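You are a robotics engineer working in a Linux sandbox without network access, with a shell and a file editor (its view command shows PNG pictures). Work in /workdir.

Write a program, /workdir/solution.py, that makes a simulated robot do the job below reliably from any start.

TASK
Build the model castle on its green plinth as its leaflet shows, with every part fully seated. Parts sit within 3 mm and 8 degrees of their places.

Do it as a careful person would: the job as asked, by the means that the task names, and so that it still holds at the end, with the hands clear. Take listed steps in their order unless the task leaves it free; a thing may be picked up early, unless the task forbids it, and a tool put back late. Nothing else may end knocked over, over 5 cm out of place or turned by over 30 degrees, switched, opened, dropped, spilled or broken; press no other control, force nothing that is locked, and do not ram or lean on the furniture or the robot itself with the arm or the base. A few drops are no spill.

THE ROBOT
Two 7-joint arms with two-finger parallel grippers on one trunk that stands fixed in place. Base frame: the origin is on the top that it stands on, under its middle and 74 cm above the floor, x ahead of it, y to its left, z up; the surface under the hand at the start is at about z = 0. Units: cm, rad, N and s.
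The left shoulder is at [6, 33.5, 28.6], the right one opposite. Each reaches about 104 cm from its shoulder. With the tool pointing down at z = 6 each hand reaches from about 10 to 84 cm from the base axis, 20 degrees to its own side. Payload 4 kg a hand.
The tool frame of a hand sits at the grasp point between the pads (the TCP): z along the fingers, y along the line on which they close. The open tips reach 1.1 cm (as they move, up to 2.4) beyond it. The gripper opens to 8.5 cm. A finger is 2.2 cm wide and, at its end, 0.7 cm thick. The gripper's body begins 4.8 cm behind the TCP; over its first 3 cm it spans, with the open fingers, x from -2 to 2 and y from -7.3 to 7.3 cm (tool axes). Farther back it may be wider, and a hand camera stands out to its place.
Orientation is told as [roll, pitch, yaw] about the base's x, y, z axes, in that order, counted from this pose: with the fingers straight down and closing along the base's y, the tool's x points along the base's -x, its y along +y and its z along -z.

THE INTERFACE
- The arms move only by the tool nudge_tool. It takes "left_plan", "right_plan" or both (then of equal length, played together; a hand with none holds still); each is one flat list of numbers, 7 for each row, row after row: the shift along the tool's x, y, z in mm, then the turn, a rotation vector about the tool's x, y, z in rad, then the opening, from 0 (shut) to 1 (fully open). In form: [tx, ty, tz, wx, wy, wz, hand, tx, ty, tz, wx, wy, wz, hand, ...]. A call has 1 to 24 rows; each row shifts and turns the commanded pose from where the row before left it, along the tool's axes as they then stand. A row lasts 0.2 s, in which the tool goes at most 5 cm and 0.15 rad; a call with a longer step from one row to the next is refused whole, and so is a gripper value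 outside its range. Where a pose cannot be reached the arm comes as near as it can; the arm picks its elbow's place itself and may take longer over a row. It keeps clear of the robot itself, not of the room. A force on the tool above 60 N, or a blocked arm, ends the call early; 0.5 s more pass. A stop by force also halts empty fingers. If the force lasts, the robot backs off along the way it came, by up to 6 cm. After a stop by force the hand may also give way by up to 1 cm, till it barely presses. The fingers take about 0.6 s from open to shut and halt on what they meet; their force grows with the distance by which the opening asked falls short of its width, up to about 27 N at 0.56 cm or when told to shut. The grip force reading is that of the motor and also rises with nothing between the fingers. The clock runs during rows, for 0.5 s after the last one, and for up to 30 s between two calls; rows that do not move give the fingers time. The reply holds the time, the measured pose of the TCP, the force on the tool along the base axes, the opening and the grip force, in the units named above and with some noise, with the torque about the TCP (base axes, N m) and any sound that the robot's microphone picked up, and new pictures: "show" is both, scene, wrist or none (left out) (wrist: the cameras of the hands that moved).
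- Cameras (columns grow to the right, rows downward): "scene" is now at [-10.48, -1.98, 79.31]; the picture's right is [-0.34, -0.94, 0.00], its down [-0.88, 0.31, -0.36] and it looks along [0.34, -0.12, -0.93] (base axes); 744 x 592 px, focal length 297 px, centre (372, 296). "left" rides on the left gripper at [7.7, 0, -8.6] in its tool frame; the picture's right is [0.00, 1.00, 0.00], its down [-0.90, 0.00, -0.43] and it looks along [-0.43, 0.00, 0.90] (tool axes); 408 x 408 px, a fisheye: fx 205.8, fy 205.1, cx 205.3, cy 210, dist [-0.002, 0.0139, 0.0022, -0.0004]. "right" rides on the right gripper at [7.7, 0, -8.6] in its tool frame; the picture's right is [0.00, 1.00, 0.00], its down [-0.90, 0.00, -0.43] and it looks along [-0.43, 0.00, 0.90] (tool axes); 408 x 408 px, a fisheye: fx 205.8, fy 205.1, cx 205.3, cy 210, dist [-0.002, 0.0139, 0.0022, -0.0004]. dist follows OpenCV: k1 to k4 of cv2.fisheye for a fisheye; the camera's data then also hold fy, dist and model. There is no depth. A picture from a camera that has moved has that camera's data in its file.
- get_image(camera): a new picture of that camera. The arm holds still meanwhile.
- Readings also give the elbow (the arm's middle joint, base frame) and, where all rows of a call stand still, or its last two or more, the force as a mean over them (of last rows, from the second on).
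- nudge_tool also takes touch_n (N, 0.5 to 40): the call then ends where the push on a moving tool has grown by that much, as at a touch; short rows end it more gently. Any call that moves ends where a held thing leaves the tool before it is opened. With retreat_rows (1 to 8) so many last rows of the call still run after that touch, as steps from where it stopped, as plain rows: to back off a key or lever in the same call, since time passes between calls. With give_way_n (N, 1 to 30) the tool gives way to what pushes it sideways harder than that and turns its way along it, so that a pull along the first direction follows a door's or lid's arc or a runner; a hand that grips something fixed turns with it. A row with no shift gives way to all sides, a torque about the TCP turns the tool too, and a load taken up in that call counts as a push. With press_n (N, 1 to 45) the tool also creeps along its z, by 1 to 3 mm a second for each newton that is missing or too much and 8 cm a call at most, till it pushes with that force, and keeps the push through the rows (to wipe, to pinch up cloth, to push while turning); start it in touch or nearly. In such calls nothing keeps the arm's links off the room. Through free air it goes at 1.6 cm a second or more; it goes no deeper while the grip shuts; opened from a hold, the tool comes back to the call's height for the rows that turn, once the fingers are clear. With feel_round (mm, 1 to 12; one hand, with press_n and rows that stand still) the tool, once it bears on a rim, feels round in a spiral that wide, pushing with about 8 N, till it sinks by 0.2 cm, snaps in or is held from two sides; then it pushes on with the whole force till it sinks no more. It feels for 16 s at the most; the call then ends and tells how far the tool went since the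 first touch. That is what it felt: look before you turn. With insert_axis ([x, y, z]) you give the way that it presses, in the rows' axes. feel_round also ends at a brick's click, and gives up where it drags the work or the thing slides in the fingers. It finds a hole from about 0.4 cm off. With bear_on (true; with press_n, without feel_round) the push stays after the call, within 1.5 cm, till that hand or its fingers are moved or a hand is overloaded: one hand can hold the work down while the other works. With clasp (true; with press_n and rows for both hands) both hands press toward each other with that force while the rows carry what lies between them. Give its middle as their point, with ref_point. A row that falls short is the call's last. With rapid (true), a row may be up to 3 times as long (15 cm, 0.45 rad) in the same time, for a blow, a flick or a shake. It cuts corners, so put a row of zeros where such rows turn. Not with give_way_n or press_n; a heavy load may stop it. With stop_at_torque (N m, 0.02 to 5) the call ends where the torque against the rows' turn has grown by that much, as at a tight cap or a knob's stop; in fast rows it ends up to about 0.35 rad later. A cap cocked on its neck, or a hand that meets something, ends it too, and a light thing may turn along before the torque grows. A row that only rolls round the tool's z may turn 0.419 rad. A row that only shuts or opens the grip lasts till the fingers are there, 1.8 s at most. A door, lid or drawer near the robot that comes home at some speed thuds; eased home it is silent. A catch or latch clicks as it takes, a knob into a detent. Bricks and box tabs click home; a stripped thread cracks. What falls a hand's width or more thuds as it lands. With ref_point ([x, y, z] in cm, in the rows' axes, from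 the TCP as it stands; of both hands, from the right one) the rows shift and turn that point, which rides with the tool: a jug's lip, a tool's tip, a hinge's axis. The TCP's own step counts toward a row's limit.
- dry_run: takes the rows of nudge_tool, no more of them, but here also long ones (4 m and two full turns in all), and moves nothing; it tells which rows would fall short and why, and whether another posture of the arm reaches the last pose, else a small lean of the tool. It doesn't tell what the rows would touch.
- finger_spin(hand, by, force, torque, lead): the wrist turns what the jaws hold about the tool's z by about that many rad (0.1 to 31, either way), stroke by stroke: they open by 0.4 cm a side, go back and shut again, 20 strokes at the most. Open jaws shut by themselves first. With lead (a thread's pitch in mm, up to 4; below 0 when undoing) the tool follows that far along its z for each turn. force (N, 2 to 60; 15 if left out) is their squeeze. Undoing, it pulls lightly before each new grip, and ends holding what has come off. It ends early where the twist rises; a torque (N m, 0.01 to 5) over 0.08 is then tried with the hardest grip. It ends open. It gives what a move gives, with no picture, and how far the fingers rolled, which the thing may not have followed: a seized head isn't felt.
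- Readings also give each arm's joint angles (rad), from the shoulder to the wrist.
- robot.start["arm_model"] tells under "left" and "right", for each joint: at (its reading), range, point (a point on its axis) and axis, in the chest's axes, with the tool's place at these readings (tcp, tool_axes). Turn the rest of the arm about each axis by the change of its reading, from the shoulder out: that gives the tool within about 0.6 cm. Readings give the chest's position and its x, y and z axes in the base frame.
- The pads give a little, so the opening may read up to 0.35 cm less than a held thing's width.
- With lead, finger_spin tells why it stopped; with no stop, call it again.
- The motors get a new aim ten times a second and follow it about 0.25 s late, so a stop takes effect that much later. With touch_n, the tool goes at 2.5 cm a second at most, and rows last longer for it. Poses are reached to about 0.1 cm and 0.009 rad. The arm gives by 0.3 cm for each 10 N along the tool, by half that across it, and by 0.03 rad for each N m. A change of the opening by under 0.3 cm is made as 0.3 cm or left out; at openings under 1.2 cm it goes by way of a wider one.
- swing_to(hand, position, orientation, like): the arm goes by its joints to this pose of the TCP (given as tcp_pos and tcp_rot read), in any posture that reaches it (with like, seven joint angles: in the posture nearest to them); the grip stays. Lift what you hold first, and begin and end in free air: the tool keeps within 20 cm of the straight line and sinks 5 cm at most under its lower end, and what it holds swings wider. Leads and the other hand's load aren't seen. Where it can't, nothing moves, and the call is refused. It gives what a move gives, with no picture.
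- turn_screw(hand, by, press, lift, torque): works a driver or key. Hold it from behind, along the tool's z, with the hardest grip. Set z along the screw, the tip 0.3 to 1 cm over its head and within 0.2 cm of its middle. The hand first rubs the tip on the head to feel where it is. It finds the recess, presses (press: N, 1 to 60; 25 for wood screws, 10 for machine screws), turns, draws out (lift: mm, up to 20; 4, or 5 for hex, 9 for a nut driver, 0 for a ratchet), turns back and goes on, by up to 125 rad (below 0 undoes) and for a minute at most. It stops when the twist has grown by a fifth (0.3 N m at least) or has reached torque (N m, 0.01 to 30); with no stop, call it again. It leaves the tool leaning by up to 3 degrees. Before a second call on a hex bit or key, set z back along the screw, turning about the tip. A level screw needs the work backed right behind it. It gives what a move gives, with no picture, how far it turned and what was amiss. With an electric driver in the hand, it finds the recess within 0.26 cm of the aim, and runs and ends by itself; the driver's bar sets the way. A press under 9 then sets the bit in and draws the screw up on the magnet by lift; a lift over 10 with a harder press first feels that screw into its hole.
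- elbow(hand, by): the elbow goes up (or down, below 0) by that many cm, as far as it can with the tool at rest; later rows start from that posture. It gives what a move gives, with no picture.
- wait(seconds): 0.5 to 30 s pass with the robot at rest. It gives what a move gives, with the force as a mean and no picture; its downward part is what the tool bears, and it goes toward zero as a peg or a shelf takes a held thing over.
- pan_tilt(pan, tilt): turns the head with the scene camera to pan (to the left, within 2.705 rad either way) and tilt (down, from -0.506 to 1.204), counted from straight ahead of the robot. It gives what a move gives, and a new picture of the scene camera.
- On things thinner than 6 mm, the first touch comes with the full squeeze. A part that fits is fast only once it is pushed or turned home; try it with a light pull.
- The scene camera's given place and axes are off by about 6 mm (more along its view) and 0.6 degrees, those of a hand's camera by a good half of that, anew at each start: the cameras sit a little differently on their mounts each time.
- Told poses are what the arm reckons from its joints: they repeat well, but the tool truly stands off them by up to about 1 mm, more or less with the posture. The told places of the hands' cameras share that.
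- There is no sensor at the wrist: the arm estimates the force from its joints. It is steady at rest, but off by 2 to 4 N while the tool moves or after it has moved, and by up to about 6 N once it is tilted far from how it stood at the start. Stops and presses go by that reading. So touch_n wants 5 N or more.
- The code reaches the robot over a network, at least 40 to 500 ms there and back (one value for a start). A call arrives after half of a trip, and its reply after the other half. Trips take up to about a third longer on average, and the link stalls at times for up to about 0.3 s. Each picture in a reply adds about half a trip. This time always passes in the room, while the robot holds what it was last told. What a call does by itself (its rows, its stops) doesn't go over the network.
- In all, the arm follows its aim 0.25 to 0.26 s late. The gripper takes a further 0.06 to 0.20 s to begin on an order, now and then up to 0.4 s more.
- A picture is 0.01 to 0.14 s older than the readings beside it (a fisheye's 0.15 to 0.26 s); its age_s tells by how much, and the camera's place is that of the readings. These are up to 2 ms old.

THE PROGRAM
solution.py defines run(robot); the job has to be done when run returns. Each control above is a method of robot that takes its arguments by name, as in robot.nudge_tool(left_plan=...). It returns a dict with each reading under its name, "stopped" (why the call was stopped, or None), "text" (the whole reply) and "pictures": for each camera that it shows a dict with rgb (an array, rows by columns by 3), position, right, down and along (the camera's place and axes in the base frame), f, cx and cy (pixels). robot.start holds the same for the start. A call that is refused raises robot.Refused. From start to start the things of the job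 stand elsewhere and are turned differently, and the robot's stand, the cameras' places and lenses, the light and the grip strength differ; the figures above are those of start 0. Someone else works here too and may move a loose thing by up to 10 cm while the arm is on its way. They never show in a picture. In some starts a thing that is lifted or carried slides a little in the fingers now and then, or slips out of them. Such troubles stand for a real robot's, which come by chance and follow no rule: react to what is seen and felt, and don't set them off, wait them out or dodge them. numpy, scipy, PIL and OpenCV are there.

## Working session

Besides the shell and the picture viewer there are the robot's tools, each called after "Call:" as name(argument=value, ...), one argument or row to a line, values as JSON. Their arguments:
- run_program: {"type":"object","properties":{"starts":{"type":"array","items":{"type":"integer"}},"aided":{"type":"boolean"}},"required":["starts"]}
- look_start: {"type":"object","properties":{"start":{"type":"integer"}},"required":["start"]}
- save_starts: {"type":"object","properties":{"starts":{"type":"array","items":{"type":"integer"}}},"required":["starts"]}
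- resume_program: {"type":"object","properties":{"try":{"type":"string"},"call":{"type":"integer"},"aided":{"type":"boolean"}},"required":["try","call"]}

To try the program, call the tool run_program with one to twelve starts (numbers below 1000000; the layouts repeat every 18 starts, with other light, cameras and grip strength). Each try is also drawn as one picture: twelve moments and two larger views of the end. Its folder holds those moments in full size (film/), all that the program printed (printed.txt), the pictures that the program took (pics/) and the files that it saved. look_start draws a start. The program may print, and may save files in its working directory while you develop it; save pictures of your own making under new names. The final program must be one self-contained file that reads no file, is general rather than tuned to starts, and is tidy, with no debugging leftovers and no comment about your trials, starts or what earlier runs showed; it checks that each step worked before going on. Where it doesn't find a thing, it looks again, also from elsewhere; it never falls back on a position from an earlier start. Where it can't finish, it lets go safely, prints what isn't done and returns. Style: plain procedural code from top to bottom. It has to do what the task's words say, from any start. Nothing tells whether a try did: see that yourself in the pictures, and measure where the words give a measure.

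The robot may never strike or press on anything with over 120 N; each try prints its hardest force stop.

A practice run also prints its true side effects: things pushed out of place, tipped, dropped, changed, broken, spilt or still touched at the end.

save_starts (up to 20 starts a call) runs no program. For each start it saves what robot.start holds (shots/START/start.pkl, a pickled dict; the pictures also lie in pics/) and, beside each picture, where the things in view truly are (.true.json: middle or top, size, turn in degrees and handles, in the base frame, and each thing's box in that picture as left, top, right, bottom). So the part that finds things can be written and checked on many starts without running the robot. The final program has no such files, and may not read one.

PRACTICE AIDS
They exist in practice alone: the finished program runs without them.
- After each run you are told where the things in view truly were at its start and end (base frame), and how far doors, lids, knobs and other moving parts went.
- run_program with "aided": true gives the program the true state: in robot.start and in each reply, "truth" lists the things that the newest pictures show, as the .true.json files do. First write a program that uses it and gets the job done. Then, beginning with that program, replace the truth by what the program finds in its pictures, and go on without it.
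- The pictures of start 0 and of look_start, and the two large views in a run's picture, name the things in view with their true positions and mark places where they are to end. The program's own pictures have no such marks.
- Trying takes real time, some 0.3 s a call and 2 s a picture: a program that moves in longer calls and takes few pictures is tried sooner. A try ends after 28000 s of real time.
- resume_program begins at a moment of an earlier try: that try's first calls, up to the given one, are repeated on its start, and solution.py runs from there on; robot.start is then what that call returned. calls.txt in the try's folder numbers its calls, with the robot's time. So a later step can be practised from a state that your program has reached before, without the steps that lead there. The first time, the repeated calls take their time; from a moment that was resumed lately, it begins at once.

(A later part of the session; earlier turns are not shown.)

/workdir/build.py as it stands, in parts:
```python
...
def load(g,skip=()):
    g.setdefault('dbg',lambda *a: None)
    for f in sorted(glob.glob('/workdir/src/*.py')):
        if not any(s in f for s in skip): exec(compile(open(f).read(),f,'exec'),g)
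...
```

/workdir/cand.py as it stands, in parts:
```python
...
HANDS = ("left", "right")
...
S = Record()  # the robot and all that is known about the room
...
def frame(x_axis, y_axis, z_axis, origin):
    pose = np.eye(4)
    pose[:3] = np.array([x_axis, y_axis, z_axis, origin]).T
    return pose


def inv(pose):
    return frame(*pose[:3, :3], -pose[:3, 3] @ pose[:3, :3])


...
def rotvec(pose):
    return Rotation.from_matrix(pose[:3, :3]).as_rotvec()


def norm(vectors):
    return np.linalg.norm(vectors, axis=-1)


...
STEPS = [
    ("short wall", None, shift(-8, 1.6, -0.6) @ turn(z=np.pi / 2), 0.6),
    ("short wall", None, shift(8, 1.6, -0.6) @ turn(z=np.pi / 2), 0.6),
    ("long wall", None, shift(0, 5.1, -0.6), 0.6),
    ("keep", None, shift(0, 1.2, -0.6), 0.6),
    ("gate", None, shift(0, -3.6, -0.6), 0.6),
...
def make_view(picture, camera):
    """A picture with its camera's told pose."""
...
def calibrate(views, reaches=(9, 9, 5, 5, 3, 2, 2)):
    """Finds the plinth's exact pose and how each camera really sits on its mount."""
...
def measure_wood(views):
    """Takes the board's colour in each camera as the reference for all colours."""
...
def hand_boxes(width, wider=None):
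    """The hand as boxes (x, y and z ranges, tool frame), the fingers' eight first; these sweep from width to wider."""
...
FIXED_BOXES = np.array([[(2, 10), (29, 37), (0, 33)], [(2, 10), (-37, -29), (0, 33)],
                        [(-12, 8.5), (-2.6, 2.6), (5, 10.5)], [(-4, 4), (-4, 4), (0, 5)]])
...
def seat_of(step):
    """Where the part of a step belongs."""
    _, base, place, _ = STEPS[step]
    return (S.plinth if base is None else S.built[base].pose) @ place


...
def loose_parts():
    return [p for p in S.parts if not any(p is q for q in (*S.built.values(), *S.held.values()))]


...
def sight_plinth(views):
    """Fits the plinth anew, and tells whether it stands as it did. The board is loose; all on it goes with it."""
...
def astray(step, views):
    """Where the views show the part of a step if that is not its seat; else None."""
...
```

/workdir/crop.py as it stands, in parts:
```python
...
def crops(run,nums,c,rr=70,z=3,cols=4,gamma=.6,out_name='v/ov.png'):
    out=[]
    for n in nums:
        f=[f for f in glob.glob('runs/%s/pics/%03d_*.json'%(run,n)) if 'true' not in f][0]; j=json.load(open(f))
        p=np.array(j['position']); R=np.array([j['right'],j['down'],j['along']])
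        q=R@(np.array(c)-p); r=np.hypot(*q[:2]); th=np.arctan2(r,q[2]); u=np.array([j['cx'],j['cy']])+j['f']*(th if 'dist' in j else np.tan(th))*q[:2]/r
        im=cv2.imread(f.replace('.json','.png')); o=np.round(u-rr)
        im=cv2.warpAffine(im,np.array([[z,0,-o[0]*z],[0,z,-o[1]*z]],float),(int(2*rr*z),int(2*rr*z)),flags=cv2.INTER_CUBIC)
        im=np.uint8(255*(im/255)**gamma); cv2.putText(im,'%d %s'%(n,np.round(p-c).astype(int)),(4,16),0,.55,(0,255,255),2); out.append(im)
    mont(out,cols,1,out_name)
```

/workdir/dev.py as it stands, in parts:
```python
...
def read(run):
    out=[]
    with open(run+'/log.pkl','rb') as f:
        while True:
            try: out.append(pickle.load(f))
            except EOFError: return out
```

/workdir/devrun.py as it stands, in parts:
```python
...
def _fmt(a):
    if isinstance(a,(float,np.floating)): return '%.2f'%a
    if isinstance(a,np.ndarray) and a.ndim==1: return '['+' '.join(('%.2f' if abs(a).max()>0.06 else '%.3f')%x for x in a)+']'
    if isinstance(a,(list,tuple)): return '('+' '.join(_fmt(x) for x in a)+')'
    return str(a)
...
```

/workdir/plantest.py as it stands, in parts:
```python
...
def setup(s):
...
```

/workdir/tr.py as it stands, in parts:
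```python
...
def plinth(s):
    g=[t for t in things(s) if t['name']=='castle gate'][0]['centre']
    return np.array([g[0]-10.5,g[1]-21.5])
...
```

```bash
cd /workdir && cat > seatstat3.py <<'E'
import glob,re,numpy as np,collections
R=collections.defaultdict(list)
for f in sorted(glob.glob('runs/029*/dbg.txt')+glob.glob('runs/03[1-9]*/dbg.txt')):
    L=open(f).read().split('\n')
    for i,l in enumerate(L):
        m=re.search(r'\| seat (\d+) (\d+) (\S+) (\S+) (\S+) (\S+) (\S+) (\S+) T\[(.*?)\] yaw(\S+) tilt \S+/(\S+)',l)
        if m:
            st,nv=int(m[1]),int(m[2]); a,b,off,dist=map(float,m.group(3,4,5,6)); e=np.array(m[9].split(),float); tilt=float(m[11])
            bad=np.linalg.norm(e)>.33 or tilt>4; un='UNSEATED' in L[i+1] if nv>2 else None
            if nv>2: R[st].append((a,b,off,dist,bad,un,f[5:17]))
            if nv>2 and bad!=un: print('MISMATCH',f[5:17],l[:130])
for st in sorted(R):
    A=np.array([r[:4] for r in R[st] if not r[4]]); print(st,len(A),'sup min %.2f med %.2f'%(A[:,0].min(),np.median(A[:,0])),'ratio max %.2f'%(A[:,1]/A[:,0]).max(),'off max %.2f dist max %.2f'%(A[:,2].max(),A[:,3].max()))
E
python3 seatstat3.py; cat src/20_edges.py
```

```text
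MISMATCH 029_start219  902 2290 | seat 14 4 0.37 0.50 0.24 0.46 1.15 0.03 T[-0.16 0.22 -0.08] yaw-2 tilt 0/4 <ov113>
MISMATCH 031_start224  781 2615 | seat 14 4 0.43 0.56 0.23 0.45 1.22 0.01 T[0.11 0.20 -0.07] yaw+4 tilt 0/4 <ov89>
MISMATCH 031_start225  401 1344 | seat 5 4 0.36 0.40 0.27 0.48 0.76 0 T[0.08 -0.05 -0.05] yaw-0 tilt 0/0 <ov34>
MISMATCH 031_start229  324 1076 | seat 0 4 0.32 0.39 0.38 0.45 0.36 0 T[0.23 0.15 -0.02] yaw-0 tilt 0/0 <ov24>
MISMATCH 031_start229  906 2707 | seat 11 4 0.50 0.56 0.23 0.49 0.97 0 T[-0.01 0.22 -0.00] yaw+0 tilt 0/0 <ov106>
MISMATCH 034_start278  806 2313 | seat 14 4 0.36 0.55 0.25 0.45 1.19 0.06 T[0.04 0.35 -0.08] yaw+0 tilt 0/3 <ov93>
MISMATCH 034_start278  816 2339 | seat 14 4 0.40 0.51 0.19 0.44 1.19 0.04 T[-0.01 0.33 -0.07] yaw+0 tilt 0/3 <ov94>
0 92 sup min 0.30 med 0.44 ratio max 1.27 off max 0.42 dist max 0.45
1 88 sup min 0.32 med 0.43 ratio max 1.16 off max 0.30 dist max 0.35
2 82 sup min 0.36 med 0.48 ratio max 1.11 off max 0.26 dist max 0.35
3 35 sup min 0.35 med 0.47 ratio max 1.17 off max 0.28 dist max 0.32
4 5 sup min 0.44 med 0.52 ratio max 1.02 off max 0.05 dist max 0.12
5 12 sup min 0.28 med 0.36 ratio max 1.14 off max 0.81 dist max 0.84
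6 66 sup min 0.37 med 0.48 ratio max 1.08 off max 0.20 dist max 0.27
7 13 sup min 0.39 med 0.49 ratio max 1.13 off max 0.24 dist max 0.40
8 16 sup min 0.40 med 0.47 ratio max 1.07 off max 0.14 dist max 0.38
9 21 sup min 0.38 med 0.45 ratio max 1.10 off max 0.26 dist max 0.68
10 12 sup min 0.36 med 0.41 ratio max 1.07 off max 0.18 dist max 0.43
11 55 sup min 0.37 med 0.49 ratio max 1.19 off max 0.23 dist max 0.49
12 51 sup min 0.36 med 0.51 ratio max 1.28 off max 0.18 dist max 0.51
13 12 sup min 0.32 med 0.43 ratio max 1.06 off max 0.14 dist max 0.27
14 58 sup min 0.35 med 0.43 ratio max 1.44 off max 0.30 dist max 0.46
# ---------------------------------------------------------------- fitting shapes to pictures

def make_view(picture, camera):
    """A picture with its camera's told pose."""
    told = frame(picture["right"], picture["down"], picture["along"], picture["position"])
    told[:3, :3] = Rotation.from_matrix(told[:3, :3]).as_matrix()
    return Record(rgb=np.asarray(picture["rgb"]), told=told, camera=camera, dist=picture.get("dist"),
                  focal=np.array([picture["f"], picture.get("fy", picture["f"])]),
                  centre=np.array([picture["cx"], picture["cy"]]), blockers=[],
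                  smooth=cv2.GaussianBlur(np.asarray(picture["rgb"], np.float32), (0, 0), 0.6))


def camera_pose(view):
    return view.told @ S.mount[view.camera]


def project(view, points):
    """The pixels at which a view shows points."""
    local = apply(inv(camera_pose(view)), points)
    if view.dist is None:
        return local[..., :2] / np.maximum(local[..., 2:], 1e-3) * view.focal + view.centre
    off = np.hypot(local[..., 0], local[..., 1]) + 1e-9
    angle = np.arctan2(off, local[..., 2])
    bent = angle * np.polyval([*view.dist[::-1], 1], np.minimum(angle, 1.6) ** 2)
    return local[..., :2] * (bent / off)[..., None] * view.focal + view.centre


def sample(image, pixels):
    """The image's values at pixels, which may lie between its own."""
    flat = pixels.reshape(-1, 2).astype(np.float32)
    rows = np.resize(flat, (len(flat) // 1024 + 1, 1024, 2))
    values = cv2.remap(image, rows, None, cv2.INTER_LINEAR, borderMode=cv2.BORDER_REPLICATE)
    return values.reshape(-1, *image.shape[2:])[:len(flat)].reshape(pixels.shape[:-1] + image.shape[2:])


def colours_at(view, points):
    return sample(view.smooth, project(view, points))


def in_picture(view, pixels, margin=4):
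    size = np.array(view.rgb.shape[1::-1])
    within = ((pixels > margin) & (pixels < size - margin)).all(-1)
    return within if view.dist is None else within & (norm(pixels - view.centre) < 226 - margin)


def crossing(box, points, eye):
    """Where the lines from points to the eye enter and leave a box, as shares of their length."""
    way = eye - points
    reach = (box.T[:, None] - points) / np.where(abs(way) < 1e-9, 1e-9, way)
    return np.maximum(reach.min(0).max(-1), 0), np.minimum(reach.max(0).min(-1), 1)


def behind(shape, points, eye):
    """Which points (in the shape's frame) the shape hides from the eye."""
    enter, leave = crossing(shape.bounds, points, eye)
    hidden = enter < leave
    if hidden.any():
        start, way = points[hidden], eye - points[hidden]
        count = int(((leave - enter)[hidden] * norm(way)).max() / 0.15) + 2
        shares = np.linspace(enter[hidden], leave[hidden], count)[..., None]
        cells = ((start + way * shares - shape.bounds[:, 0]) / VOXEL + 1).astype(int)
        cells = np.clip(cells, 0, np.array(shape.voxels.shape) - 1)
        hidden[hidden] = shape.voxels[cells[..., 0], cells[..., 1], cells[..., 2]].any(0)
    return hidden


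def outline(shape, eye):
    """The edges and round sides that an eye (in the shape's frame) sees: points and directions."""
    points, along, out = shape.edges
    if len(shape.sides):
        z, radius, slope = np.tile(shape.sides, (2, 1)).T
        cosine = (radius + slope * (eye[2] - z)) / (np.hypot(*eye[:2]) + 1e-9)
        angle = np.arctan2(eye[1], eye[0]) + np.arccos(np.clip(cosine, -1, 1)) * np.repeat([1, -1], len(z) // 2)
        radial = np.c_[np.cos(angle), np.sin(angle), 0 * angle]
        rim = abs(cosine) < 1
        points = np.vstack([points, (radial * radius[:, None] + UP * z[:, None])[rim]])
        along = np.vstack([along, unit(radial * slope[:, None] + UP)[rim]])
        out = np.vstack([out, unit(radial - UP * slope[:, None])[rim]])
    seen = ~behind(shape, points + 0.11 * out, eye)
    return points[seen], along[seen], out[seen]


def unblocked(view, points, others=()):
    """Which points the view shows, in spite of the hands and of other things (shape, pose)."""
    eye = camera_pose(view)[:3, 3]
    clear = in_picture(view, project(view, points))
    for boxes, pose in view.blockers:
        local, local_eye = apply(inv(pose), points), apply(inv(pose), eye)
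        for box in boxes:
            enter, leave = crossing(box, local, local_eye)
            clear &= enter >= leave
    for shape, pose in others:
        clear[clear] = ~behind(shape, apply(inv(pose), points[clear]), apply(inv(pose), eye))
    return clear


def seen_edges(view, shape, pose, others=()):
    points, along, out = outline(shape, apply(inv(pose), camera_pose(view)[:3, 3]))
    clear = unblocked(view, apply(pose, points + 0.11 * out), others)
    return points[clear], along[clear], out[clear]


def redness(rgb):
    return np.minimum(rgb @ np.float32([1, -2, 1]), rgb @ np.float32([2, -2, 0])).clip(0)


def match_edges(view, pose, edges, reach, red=False):
    """Looks across each edge for the picture's nearest strong edge, up to reach pixels away.

    For a red thing, only an edge counts that is red on its inner side.
    Gives the points, how each moves across its edge in the picture when it moves in space
    (pixels per cm), the offset of what was found (pixels) and the weight of that find.
    """
    points = apply(pose, edges[0])
    pixels = project(view, points)
    rates = np.stack([project(view, points + axis) - pixels for axis in np.eye(3) * 0.01], 1) * 100
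    along = np.einsum("ni,nij->nj", edges[1] @ pose[:3, :3].T, rates)
    length, along = norm(along), unit(along)
    across = along[:, ::-1] * (1, -1)
    offsets = np.arange(-reach - 1, reach + 1.1, 0.5)
    spots = pixels[:, None] + across[:, None] * offsets[:, None]
    profile = sum(sample(view.smooth, spots + along[:, None] * k) for k in (-1, 0, 1)) / 3
    rates = np.einsum("nij,nj->ni", rates, across)
    slope = norm(profile[:, 2:] - profile[:, :-2])
    if red:
        level, outward = np.maximum(redness(profile), 6), np.sign((edges[2] @ pose[:3, :3].T * rates).sum(1))
        slope = 3 * np.maximum((level[:, :-2] - level[:, 2:]) * outward[:, None], 0)
    slope = slope / (norm(profile[:, 1:-1]) + 90)
    left, middle, right = slope[:, :-2], slope[:, 1:-1], slope[:, 2:]
    places = offsets[2:-2] + 0.25 * (right - left) / np.maximum(2 * middle - left - right, 1e-6)
    peaks = ((middle > left) & (middle >= right)) * middle / (middle + 0.03) / (1 + (offsets[2:-2] / reach * 1.5) ** 2)
    best = np.arange(len(points)), peaks.argmax(1)
    weight = (peaks[best] > 0) * middle[best] ** 2 / (middle[best] ** 2 + 0.02 ** 2) * np.minimum(length / 8, 1)
    return points, rates, np.where(weight > 0, places[best], 0), weight


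def twist_rows(points, rates, origin):
    return np.hstack([rates, np.cross(points - origin, rates)])


def robust(offsets, scale):
    return 1 / (1 + (offsets / scale) ** 2) ** 2


def solve(rows, offsets, weights, spread, pull, scale):
    """A robust least-squares step; spread and pull are the prior's widths and where its middle lies."""
    step = np.zeros(rows.shape[1])
    for k in range(4):
        weighted = rows.T * weights * robust(offsets - rows @ step, scale * (1 if k else 2))
        stiffness = weighted @ rows + np.diag(np.asarray(spread) ** -2.0)
        step = np.linalg.solve(stiffness, weighted @ offsets + pull * np.asarray(spread) ** -2.0)
    return step


def fit_pose(shape, pose, views, spread, reaches, others=(), prior=None, axes=np.eye(3)):
    """Fits a shape's pose to the edges in views.

    spread is how far it may shift and turn from the prior along the axes (columns). The result's
    support is the share of its edges that the pictures confirm.
    """
    prior = pose if prior is None else prior
    both = np.kron(np.eye(2), axes)
    support, edges = 0.0, None
    for k, reach in enumerate(reaches):
        if k % 2 == 0:
            edges = [seen_edges(view, shape, pose, others) for view in views]
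        found = [match_edges(view, pose, e, reach, shape.colour == "red") for view, e in zip(views, edges) if len(e[0])]
        if not found:
            break
        points, rates, offsets, weights = (np.concatenate(a) for a in zip(*found))
        middle = apply(pose, shape.middle)
        rows = twist_rows(points, rates, middle) @ both
        pull = np.r_[apply(prior, shape.middle) - middle, rotvec(prior @ inv(pose))] @ both
        step = solve(rows, offsets, weights, spread, pull, max(reach / 3, 0.7))
        support = (weights * robust(offsets - rows @ step, 1.2)).sum() / (len(weights) + 10)
        step = both @ step
        pose = shift(*middle + step[:3]) @ turn(*step[3:]) @ shift(*-middle) @ pose
    return Record(pose=pose, support=support)


def best_supported(shape, starts, *details):
    """The best of the fits from several poses."""
    return max((fit_pose(shape, start, *details) for start in starts), key=lambda fit: fit.support)


def calibrate(views, reaches=(9, 9, 5, 5, 3, 2, 2)):
    """Finds the plinth's exact pose and how each camera really sits on its mount."""
    cameras = list(S.mount)
    spread = np.r_[3, 3, 0.03, 0.001, 0.001, 0.1, np.tile([0.3, 0.3, 0.5, 0.008, 0.008, 0.008], len(cameras)),
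                   np.tile([0.04] * 3 + [0.001] * 3, len(views))]
    for reach in reaches:
        rows, offsets, weights = [], [], []
        for k, view in enumerate(views):
            points, along, _ = seen_edges(view, PLINTH, S.plinth)
            top = abs(points[:, 2]) < 0.01
            if top.sum() < 30:
                continue
            points, rates, offset, weight = match_edges(view, S.plinth, (points[top], along[top]), reach)
            camera = camera_pose(view)
            by_camera = -twist_rows(apply(inv(camera), points), rates @ camera[:3, :3], 0)
            row = np.zeros((len(points), 1 + len(cameras) + len(views), 6))
            row[:, 0] = twist_rows(points, rates, S.plinth[:3, 3])
            row[:, 1 + cameras.index(view.camera)] = row[:, 1 + len(cameras) + k] = by_camera
            rows.append(row.reshape(len(points), -1))
            offsets.append(offset)
            weights.append(weight)
        pull = np.zeros((1 + len(cameras) + len(views), 6))
        pull[0, 2:5] = PLINTH_TOP - S.plinth[2, 3], *swing(S.plinth[:3, 2], UP)[:2]
        pull[1:1 + len(cameras)] = [-np.r_[S.mount[c][:3, 3], rotvec(S.mount[c])] for c in cameras]
        rows, offsets, weights = np.vstack(rows), np.concatenate(offsets), np.concatenate(weights)
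        step = solve(rows, offsets, weights, spread, pull.ravel(), max(reach / 3, 0.7)).reshape(-1, 6)
        S.plinth = shift(*step[0, :3]) @ turned(S.plinth, step[0, 3:])
        for camera, change in zip(cameras, step[1:]):
            S.mount[camera] = S.mount[camera] @ shift(*change[:3]) @ turn(*change[3:])
```

```bash
cd /workdir && cat src/30_finding.py
```

```text
# ---------------------------------------------------------------- finding the parts

CELL = 0.3
GOOD_RATING, FAIR_RATING, LEAST_RATING = 0.58, 0.47, 0.38
LEVELS = np.arange(0, 10.6, 0.45)
# Colours against that of the wooden board (warmth, greenness, lightness): their means and spreads.
COLOURS = {
    "grey": ((-0.46, -0.07, -0.05), (0.10, 0.022, 0.25)),
    "white": ((-0.35, -0.05, 0.25), (0.10, 0.02, 0.25)),
    "black": ((-0.23, -0.06, -0.95), (0.15, 0.03, 0.25)),
    "blue": ((-0.95, -0.11, -0.35), (0.25, 0.05, 0.4)),
    "red": ((0.25, -0.2, -0.3), (0.25, 0.05, 0.4)),
    "wood": ((0.02, 0.0, -0.15), (0.12, 0.025, 0.4)),
    "mat": ((-0.35, 0.03, -0.55), (0.12, 0.025, 0.4)),
    "green": ((-0.6, 0.4, -0.4), (0.25, 0.15, 0.4)),
}
PART_COLOURS = list(COLOURS)[:5]
# How much a part of each colour may look like each of them, in glare or shade.
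LOOKS = np.array([(1, 0.6, 0.7, 0, 0), (0.6, 1, 0.5, 0, 0), (0.3, 0, 1, 0, 0), (0, 0, 0, 1, 0), (0, 0, 0, 0, 1.5)])


def tints(rgb):
    red, green, blue = np.moveaxis(np.log(np.asarray(rgb, np.float32) + 6), -1, 0)
    return np.stack([red - blue, green - (red + blue) / 2, (red + green + blue) / 3], -1)


def measure_wood(views):
    """Takes the board's colour in each camera as the reference for all colours."""
    spots = (np.random.default_rng(0).random((600, 2)) - 0.5) * BOARD_SIZE + BOARD_MIDDLE
    spots = spots[(abs(spots) > PLINTH.bounds[:2, 1] + 2).any(1)]
    spots = apply(S.plinth, np.c_[spots, np.full(len(spots), BOARD_TOP - PLINTH_TOP)])
    for camera in {view.camera for view in views}:
        seen = [colours_at(view, spots)[unblocked(view, spots)] for view in views if view.camera == camera]
        S.wood[camera] = np.median(tints(np.vstack(seen)), 0)


def likeness(view, rgb):
    """How much each colour sample is like each of the parts' colours, from 0 to 1."""
    means, spreads = np.array(list(COLOURS.values()), np.float32).transpose(1, 0, 2)
    off = (tints(rgb)[..., None, :] - S.wood[view.camera] - means) / spreads
    odds = (1 + (off ** 2).sum(-1) / 6) ** -4
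    return odds[..., :len(PART_COLOURS)] / (odds.sum(-1, keepdims=True) + 0.003)


def top_view(view, corner, size):
    """A view drawn on the table's plane: where it has edges (as doubled directions) and part colours."""
    xs, ys = (corner[k] + CELL * np.arange(size[k]) for k in (0, 1))
    spots = np.stack(np.meshgrid(xs, ys, 0.0), -1)[:, :, 0]
    image = colours_at(view, spots)
    dx, dy = (cv2.Sobel(image, -1, *d, scale=1 / 8) / (norm(image)[..., None] + 90) for d in ((1, 0), (0, 1)))
    edges = np.stack([(dy * dy - dx * dx).sum(-1), -2 * (dx * dy).sum(-1)], -1)
    edges /= norm(edges)[..., None] + 0.02 ** 2
    coarse = spots[1::3, 1::3]
    clear = cv2.resize(np.float32(unblocked(view, coarse.reshape(-1, 3)).reshape(coarse.shape[:2])), tuple(size)) > 0.99
    weight = np.float32(clear * (25 / np.maximum(norm(spots - camera_pose(view)[:3, 3]), 20)) ** 2)[..., None]
    return np.dstack([edges, likeness(view, image), np.ones_like(weight)]) * weight


def evidence(views, corner, size):
    """The mean of the top views at each of the heights: levels x rows x columns x channels."""
    total = np.zeros((len(LEVELS), size[1], size[0], 3 + len(PART_COLOURS)), np.float32)
    for view in views:
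        eye = camera_pose(view)[:3, 3]
        plan = top_view(view, corner - 20 * CELL, size + 40)
        for level, z in zip(total, LEVELS):
            scale = eye[2] / max(eye[2] - z, 1)
            warp = np.c_[np.eye(2) * scale, (corner - eye[:2]) * (scale - 1) / CELL + 20]
            level += cv2.warpAffine(plan, warp, tuple(size), flags=cv2.INTER_LINEAR | cv2.WARP_INVERSE_MAP)
    return total[..., :-1] / (total[..., -1:] + 0.2)


def resting(shape, rest, yaw):
    """The pose of a shape that rests at height 0 with its middle over the origin."""
    pose = turn(z=yaw) @ rest @ shift(*-shape.middle)
    return shift(z=-apply(pose, shape.skin)[:, 2].min()) @ pose


def faces_up(shape, pose):
    """Points just under the faces of a shape that are seen from above, one for each cell of the table."""
    points = (np.argwhere(shape.voxels) - 0.5) * VOXEL + shape.bounds[:, 0]
    points = points[np.argsort(-apply(pose, points)[:, 2])]
    points = points[np.unique(np.round(apply(pose, points)[:, :2] / CELL) @ (1, 1000), return_index=True)[1]]
    deeper = points - 0.7 * pose[2, :3]
    return np.where(inside(shape.solids, deeper)[:, None], deeper, points)


def templates(shape):
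    """For each way to rest and each yaw: the pose, and where the evidence should show the shape."""
    for rest in shape.rests:
        pose = resting(shape, rest, 0)
        eyes = apply(inv(pose), [(11, 11, 30), (-11, 11, 30), (11, -11, 30), (-11, -11, 30)])
        points, along, _ = (np.vstack(a) for a in zip(*[outline(shape, eye) for eye in eyes]))
        level = abs(along @ pose[2, :3]) < 0.5
        points, along = points[level], along[level]
        tops = shape.skin if shape.colour == "red" else faces_up(shape, pose)  # a flag shows little from above
        pick = np.random.default_rng(0)
        some, few = pick.permutation(len(points))[:70], pick.permutation(len(tops))[:25]
        around = apply(pose, pick.choice(tops, 2000)) + pick.normal(size=(2000, 3)) * (1, 1, 0)
        gap = cKDTree(apply(pose, shape.skin)[:, :2]).query(around[:, :2])[0]
        around = around[(gap > 0.5) & (gap < 1.2)][:30]
        span = 2 * np.pi / (shape.turns if abs(rest[2, 2]) > 0.99 else 1)
        count = 1 if span < 0.3 else int(span * norm(apply(pose, shape.skin)[:, :2]).max() / 0.5) + 1
        for yaw in np.arange(count) * span / count:
            at = turn(z=yaw) @ pose
            way = along[some] @ at[:3, :3].T
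            yield Record(pose=at, edges=apply(at, points[some]), angles=np.arctan2(way[:, 1], way[:, 0]),
                         tops=apply(at, tops[few]), around=apply(turn(z=yaw), around),
                         length=len(points) / 4 * 0.3, area=len(tops) * CELL ** 2)


def open_ground(spots):
    """Which spots lie on the table and are free of the robot and the leaflet."""
    u, v, _ = apply(inv(S.leaflet), spots * (1, 1, 0)).T
    on_top = (abs(apply(inv(S.table), spots)[:, :2]) < TABLE_SIZE / 2 - 1).all(1)
    near_robot = cKDTree(S.robot_points[S.robot_points[:, 2] < 4, :2]).query(spots[:, :2])[0] < 1
    return on_top & ~near_robot & ((abs(u) > LEAFLET.bounds[0, 1]) | (v < 0))


def footings(spots):
    """How a part may stand at the spots: flat, or leaning off an edge of the board.

    Gives the lean and the spots that it may hold for, at the height of the part's underside.
    """
    yield np.eye(4), spots + UP * ground(spots)[:, None]
    local = apply(inv(S.plinth), spots)[:, :2] - BOARD_MIDDLE
    for out in np.array([(1, 0), (-1, 0), (0, 1), (0, -1)]):
        beyond = local @ out - abs(out @ BOARD_SIZE) / 2
        astride = (beyond > -0.3) & (beyond < 2.7) & (abs(local) < BOARD_SIZE / 2 + 2.7).all(1)
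        yield turn(*0.28 * np.cross(UP, S.plinth[:3, :2] @ out)), spots[astride] + UP * 0.6


def evidence_table(views, corner, size):
    """A function that looks up the evidence in a stretch of the table, and the spots there that show colour.

    Channels 0 to 11 are edges by direction; the parts' colours follow.
    """
    volume = evidence(views, corner, np.int32(np.array(size) / CELL))
    mixes = [(np.cos(a), np.sin(a), *0 * LOOKS[0]) for a in np.arange(12) * np.pi / 6] + [(0, 0, *row) for row in LOOKS]
    border = (8, 8), (40, 40), (40, 40)
    table = np.array([np.pad(np.int8(np.rint(volume @ np.float32(mix) * 80)), border) for mix in mixes])
    strides = np.array(table.strides[::-1]) // table.itemsize
    pitch, origin = np.array([CELL, CELL, LEVELS[1]]), np.array([*corner - 40 * CELL, -8 * LEVELS[1]])

    def lookup(points, channel, spots):
        steps = np.int32(np.round(points / pitch)) @ strides[:3] + channel * strides[3]
        cells = np.int32(np.round((spots - origin) / pitch)) @ strides[:3]
        return table.ravel().take(steps[:, None] + cells, mode="clip").sum(0, np.int16) / (80 * len(steps))

    rows, columns = np.nonzero(ndimage.maximum_filter(volume[:17, ..., 2:].sum(-1).max(0), 5) > 0.4)
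    spots = np.c_[corner + np.c_[columns, rows] * CELL, np.zeros(len(rows))]
    return lookup, spots[open_ground(spots)]


def candidates(name, lookup, spots, count):
    """Rough poses for a part: where the evidence fits its templates best."""
    shape, peaks = SHAPES[name], []
    colour = 12 + PART_COLOURS.index(shape.colour)
    for lean, places in footings(spots):
        for template in shape.templates:
            tops = lookup(apply(lean, template.tops), colour, places)
            likely = tops > min(0.3, 0.7 * tops.max(initial=0))
            where = places[likely]
            contrast = tops[likely] - lookup(apply(lean, template.around), colour, where)
            edges = lookup(apply(lean, template.edges), np.int32(np.round(template.angles / np.pi * 12)) % 12, where)
            scores = edges * template.length ** 0.25 + 1.2 * contrast * template.area ** 0.1
            peaks += [(scores[k], where[k], lean, template) for k in np.argsort(-scores)[:25]]
    kept = []
    for _, spot, lean, template in sorted(peaks, key=lambda peak: -peak[0]):
        near = [c for c in kept if norm(c.spot - spot) < 3.5]
        pose = shift(*spot) @ lean @ template.pose
        if len(near) < 4 and not any(c.pose[:3, 2] @ pose[:3, 2] > (0.97 if pose[2, 2] > 0.9 else 0.4) for c in near):
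            kept.append(Record(name=name, shape=shape, spot=spot, pose=pose))
            if len(kept) == count:
                break
    return kept


def nearest_views(views, point, count):
    """The views that show a point best."""
    clear = [v for v in views if unblocked(v, point + np.array([2 * UP, -2 * UP])).all()]
    return sorted(clear, key=lambda view: norm(camera_pose(view)[:3, 3] - point))[:count]


def centre(part):
    return apply(part.pose, part.shape.middle)


def over_ground(points):
    """How high a thing's points are over the ground; a step that it barely overlaps stands beside it."""
    return points[:, 2] - np.minimum(ground(points), ground(points, inset=0.4).max())


def hovering(shape, pose):
    """How far a shape is above the table or the board; below 0 in it."""
    return over_ground(apply(pose, shape.skin)).min()


def settled(shape, pose):
    """The pose near this one in which a shape rests on the table, the board or both."""
    for _ in range(2):
        points = apply(pose, shape.skin)
        pivot, gaps = np.array([*apply(pose, shape.middle)[:2], points[:, 2].max()]), over_ground(points)
        x, y = (points - pivot)[gaps < gaps.min() + 1.2, :2].T
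        lift, *lean = linprog([1, 0, 0], -np.c_[np.ones(len(x)), y, -x], gaps[gaps < gaps.min() + 1.2],
                              bounds=[(None, None), (-0.25, 0.25), (-0.25, 0.25)]).x
        pose = shift(*pivot + lift * UP) @ turn(*lean) @ shift(*-pivot) @ pose
    return pose


def distance(shape, pose, other):
    """How far apart two poses of a shape are, at the most."""
    points = shape.skin[::10]
    return norm(apply(pose, points) - apply(other, points)).max()


def oddness(shape, pose, others):
    """How much speaks against a pose: resting neither on the ground nor on another thing, or not being upright."""
    gap = hovering(shape, pose)
    if gap < 0 and ground(apply(pose, shape.middle)) == PLINTH_TOP:
        gap = min(gap + POCKET_DEPTH, 0)
    if gap > 0.25 and others:
        points = np.vstack([apply(at, other.skin) for other, at in others])
        gap = min(gap, cKDTree(points).query(apply(pose, shape.skin), distance_upper_bound=gap)[0].min())
    return 0.3 * max(abs(gap) - 0.25, 0) + 0.03 * (pose[2, 2] < 0.7)


def best_fit(part, starts, views, others=()):
    """Fits a part from several poses, as they are and as they would settle, and keeps the best."""
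    shape = part.shape
    at_rest = [settled(shape, start) for start in starts]
    propped = [a for a, b in zip(starts, at_rest) if norm(a[:3, 2] - b[:3, 2]) > 0.08 or abs(a - b)[2, 3] > 0.45]
    fits = [fit_pose(shape, start, views, (0.4, 0.4, 0.15, 0.06, 0.06, 0.2), (5, 4, 3, 2), others)
            for start in at_rest + propped]
    best = max(fits, key=lambda fit: merit(shape, fit, views, others) - oddness(shape, fit.pose, others))
    part.pose, part.support = best.pose, best.support


def coloured(shape, pose, views, others=()):
    """The share of a shape's picture in the views that has its colour."""
    points = apply(pose, shape.middle + (shape.skin[::5] - shape.middle) * 0.9)
    shares = [likeness(view, colours_at(view, points))[unblocked(view, points, others)] for view in views]
    return (np.vstack([np.zeros((1, len(LOOKS))), *shares]) @ LOOKS[PART_COLOURS.index(shape.colour)]).mean()


def merit(shape, fit, views, others=()):
    """How well a fit agrees with the views, in its edges and in its colour."""
    return fit.support + 0.3 * coloured(shape, fit.pose, views, others)


def by_pennant(part, pose, views):
    """A flag's pose, turned on its pole to where the views show most red; the pennant is too thin for edges."""
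    if part.name != "flag":
        return pose
    pennant = part.shape.skin[part.shape.skin[:, 0] > 0.9] * (1, 0, 1)
    poses = [pose @ turn(z=angle) for angle in np.arange(-0.4, 0.41, 0.01)]
    points = np.array([apply(pose, pennant) for pose in poses])
    red = sum(likeness(view, colours_at(view, points))[..., PART_COLOURS.index("red")] for view in views)
    return poses[ndimage.gaussian_filter1d(red.mean(1), 2).argmax()]


def by_lattice(pose, views):
    """A portcullis's pose, turned over if the views show its bars at the end where its plain band should be."""
    x, z = np.meshgrid(np.arange(-15, 15) * 0.13, np.arange(0.1, 1.2, 0.15))

    def bars(pose):
        rows = [colours_at(view, apply(pose, np.dstack([x, 0 * x, z]))).sum(-1) for view in views]
        return abs((np.array(rows) * np.exp(2j * np.pi * x / 0.65)).sum(-1)).sum()

    return max(pose, pose @ shift(z=7.3) @ turn(y=np.pi), key=bars)


def by_merlons(pose, views, others):
    """The long wall's pose, moved along by whole merlons to where the views best show its ends."""
    shape, spread = SHAPES["long wall"], [0.01] * 3 + [0.001] * 3
    fits = [fit_pose(shape, pose @ shift(x=1.8 * k), views, spread, (2,), others) for k in range(-3, 4)]
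    return max(fits, key=lambda fit: merit(shape, fit, views, others)).pose


def rate(part, views, others=()):
    """Rates a fitted part by its edges, its colour and its footing."""
    part.rating = merit(part.shape, part, views, others) - oddness(part.shape, part.pose, others)


def examine(part, views):
    """Fits and rates a rough find."""
    views = nearest_views(views, centre(part), 7)
    best_fit(part, [part.pose], views)
    rate(part, views)
    return part


def covers(part, points, margin):
    """Which points lie over or under a part, or within a margin of that."""
    return cKDTree(apply(part.pose, part.shape.skin)[:, :2]).query(points[:, :2])[0] < margin


def choose(pool, wanted):
    """The best rated candidates that don't overlap, as many of each name as are wanted at most."""
    rows = [[c.name == name for c in pool] for name in wanted]
    limits = list(wanted.values())
    for k, a in enumerate(pool):
        for b in pool[:k]:
            if norm(centre(a) - centre(b)) < 15 and max(covers(p, apply(q.pose, q.shape.skin[::7]), 0.25).mean()
                                                        for p, q in ((a, b), (b, a))) > 0.25:
                rows.append([c is a or c is b for c in pool])
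                limits.append(1)
    gains = [(c.rating - 0.3) * len(c.shape.skin) ** 0.2 for c in pool]
    best = milp(-np.array(gains), constraints=LinearConstraint(np.array(rows, float), ub=limits),
                integrality=1, bounds=(0, 1)).x
    return [c for c, chosen in zip(pool, best) if chosen > 0.5]


def polish(part, views, others=()):
    """Tries the part turned over, tipped over, shifted and turned, and keeps what the views support best."""
    views, middle = nearest_views(views, centre(part), 7), centre(part)
    about = shift(*part.shape.middle)
    starts = [part.pose @ about @ flip @ inv(about) for flip in (UPRIGHT, ON_HEAD, turn(y=np.pi))]
    if part.name == "flag":
        starts = [start @ turn(z=k * np.pi / 4) for start in starts[:2] for k in range(8)]
        starts.append(part.pose @ shift(z=8.6) @ ON_HEAD)  # the same pennant with the pole on its other side
    best_fit(part, starts, views, others)
    if part.name == "long wall":
        best_fit(part, [by_merlons(part.pose, views, others)], views, others)
    if part.support < 0.36:
        starts = [shift(*middle[:2], ground(middle)) @ resting(part.shape, rest, k * np.pi / 6)
                  for rest in part.shape.rests for k in range(12)]
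        rough = [fit_pose(part.shape, start, views, (1, 1, 0.1, 0.02, 0.02, 0.3), (16, 12, 8), others).pose
                 for start in starts]
        best_fit(part, [part.pose] + rough, views, others)
    if part.support < 0.42:
        nudges = np.vstack([np.zeros(3), np.random.default_rng(0).normal(size=(8, 3)) * (0.3, 0.3, 0.1)])
        best_fit(part, [shift(*middle + (x, y, 0)) @ turn(z=yaw) @ shift(*-middle) @ part.pose for x, y, yaw in nudges],
                 views, others)
    if views and part.name == "portcullis" and part.pose[2, 2] < 0.9:
        pose = by_lattice(part.pose, views)
        best_fit(part, [pose @ shift(z=z) for z in np.arange(-2, 2.1, 0.5)], views, others)
    if views:
        part.pose = by_pennant(part, part.pose, views)
    rate(part, views, others)


def tumble(part, views, others):
    """The part, or a better fit of it in any attitude, since one that has fallen may lean on something."""
    shape, random = part.shape, np.random.default_rng(0)
    ground_spot = centre(part) * (1, 1, 0) + UP * ground(centre(part))
    starts = []
    for rest, yaw in product((UPRIGHT, ON_FACE, ON_END, ON_HEAD), np.arange(36) * np.pi / 18):
        spot = ground_spot + random.uniform((-1.2, -1.2, 0), (1.2, 1.2, 1.2))
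        starts.append(shift(*spot) @ turn(*random.normal(size=2) * 0.2) @ resting(shape, rest, yaw))
    fits = [fit_pose(shape, start, views, (1, 1, 1, 0.4, 0.4, 0.4), (16, 12, 8, 6, 4, 3), others) for start in starts]
    fits.sort(key=lambda fit: -merit(shape, fit, views, others))
    other = Record(**vars(part))
    best_fit(other, [fit.pose for fit in fits[:5]], views, others)
    polish(other, views, others)
    return other if other.rating > part.rating + 0.08 else part


def find_parts(wanted, views, corner, size, known=()):
    """The parts in a stretch of the table, apart from the known ones; wanted tells how many of each name."""
    lookup, spots = evidence_table(views, corner, size)
    for part in known:
        spots = spots[~covers(part, spots, 0.8)]
    pool, chosen = [], []
    for _ in range(2):
        for name, count in wanted.items():
            free = spots
            for part in chosen:
                if part.rating > GOOD_RATING:
                    free = free[~covers(part, free, 1.0)]
            if sum(part.name == name and part.rating > GOOD_RATING for part in chosen) < count:
                pool += [examine(c, views) for c in candidates(name, lookup, free, 4 + 3 * count)]
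        pool = [c for c in pool if c.rating > 0.3]
        chosen = choose(pool, wanted) if pool else []
    for part in chosen:
        polish(part, views)
    return chosen
```

```bash
cd /workdir && cat > rp.py <<'E'
"""offline replay helpers from a run's pictures (no readings)"""
from plantest import *
import json,glob
np.set_printoptions(precision=2,suppress=True,linewidth=200)
D.truth_error=lambda *a:''
def pic_numbers(run): return sorted({int(f.split('/')[-1].split('_')[0]) for f in glob.glob('runs/%s/pics/*.json'%run)})
def load_view(run,n,width=6.0):
    f=[f for f in glob.glob('runs/%s/pics/%03d_*.json'%(run,n)) if 'true' not in f][0]; j=json.load(open(f)); cam=f.split('_')[-1][:-5]
    j['rgb']=cv2.imread(f.replace('.json','.png'))[...,::-1].copy(); v=make_view(j,cam); v.n=n
    v.blockers=[(FIXED_BOXES,np.eye(4))]
    if cam!='scene':
        v.tool=v.told@inv(frame((0,1,0),(-.902,0,-.431),(-.431,0,.902),(7.7,0,-8.6))); v.blockers.append((hand_boxes(width)[:9],v.tool))
    return v
def boot(run,layout,last=150):
    setup(layout); S.mount={c:np.eye(4) for c in (*HANDS,'scene')}; S.told=set()
    V=[load_view(run,n,8.5) for n in pic_numbers(run) if 3<n<last]; V=[v for v in V if v.camera!='scene'][:44]
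    calibrate(V); S.table=S.plinth; measure_wood(V); return V
def build_to(k):
    for step in range(k):
        part=[p for p in loose_parts() if p.name==STEPS[step][0]][0]; part.pose=seat_of(step); S.built[step]=part
    for p in S.parts: p.views=[]; p.rating=.7; p.searches=p.misses=0; p.last_seen=None
E
cat > t44.py <<'E'
from rp import *
run='036_start304'; boot(run,16); print(S.plinth[:3,3],[S.mount[h][:3,3] for h in HANDS],[rotvec(S.mount[h])*1000 for h in HANDS]); build_to(14); loose_parts()[0].pose=None
P0=S.plinth.copy()
def dbg(*a,**k):
    if a[0]=='plinth' or a[0]=='seat' and a[1] in(11,12,0,1): print('  ',*[D._fmt(x) for x in a])
D.dbg=dbg
for ns in ([874,877,879,881],[916,918,920,923],[982,985,987,991],[1026,1028,1030,1033],[1066,1069,1072,1075]):
    V=[load_view(run,n,0 if ns[0]<950 else 5.5) for n in ns]; print(ns); sight_plinth(V)
    for st in (12,11,1,0):
        if astray(st,V) is not None: print('   ASTRAY',st)
E
python3 t44.py
```

```text
[30.47  1.59  2.17] [array([-0.02,  0.24,  0.9 ]), array([-0.  ,  0.22,  0.42])] [array([ 3.19,  1.31, -9.53]), array([ 7.71, -2.29,  2.51])]
[874, 877, 879, 881]
   plinth 0.48 [0.11 -0.02 0.00] -3.15 
   seat 12 4 0.43 0.47 0.10 0.11 0.93 0 
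   seat 11 4 0.44 0.48 0.20 0.28 0.94 0 
   seat 1 4 0.35 0.38 0.17 0.19 0.43 0 
   seat 0 4 0.41 0.42 0.12 0.26 0.48 0 
[916, 918, 920, 923]
   plinth 0.49 [-0.15 0.08 -0.00] 2.98 
   seat 12 4 0.44 0.49 0.11 0.14 0.94 0 
   seat 11 4 0.43 0.48 0.18 0.30 0.93 0 
   ASTRAY 11
   seat 1 4 0.38 0.41 0.21 0.29 0.40 0 
   seat 0 4 0.35 0.35 0.04 0.17 0.46 0 
[982, 985, 987, 991]
   plinth 0.46 [0.043 -0.041 -0.008] 4.68 
   seat 12 4 0.46 0.51 0.22 0.25 0.90 0 
   seat 11 4 0.40 0.47 0.23 0.43 0.91 0 
   ASTRAY 11
   seat 1 4 0.40 0.42 0.09 0.18 0.41 0 
   seat 0 4 0.37 0.37 0.03 0.13 0.47 0 
[1026, 1028, 1030, 1033]
   plinth 0.52 [-0.037 0.002 -0.015] -1.70 
   seat 12 4 0.49 0.51 0.09 0.17 0.94 0 
   seat 11 4 0.44 0.46 0.13 0.39 0.92 0 
   seat 1 4 0.36 0.40 0.27 0.36 0.40 0 
   seat 0 4 0.37 0.37 0.08 0.11 0.47 0 
[1066, 1069, 1072, 1075]
   plinth 0.49 [0.051 -0.032 0.003] -2.43 
   seat 12 4 0.43 0.46 0.08 0.14 0.95 0 
   seat 11 4 0.40 0.45 0.20 0.35 0.92 0 
   ASTRAY 11
   seat 1 4 0.35 0.40 0.85 0.89 0.39 0 
   ASTRAY 1
   seat 0 4 0.39 0.39 0.10 0.13 0.48 0 
```

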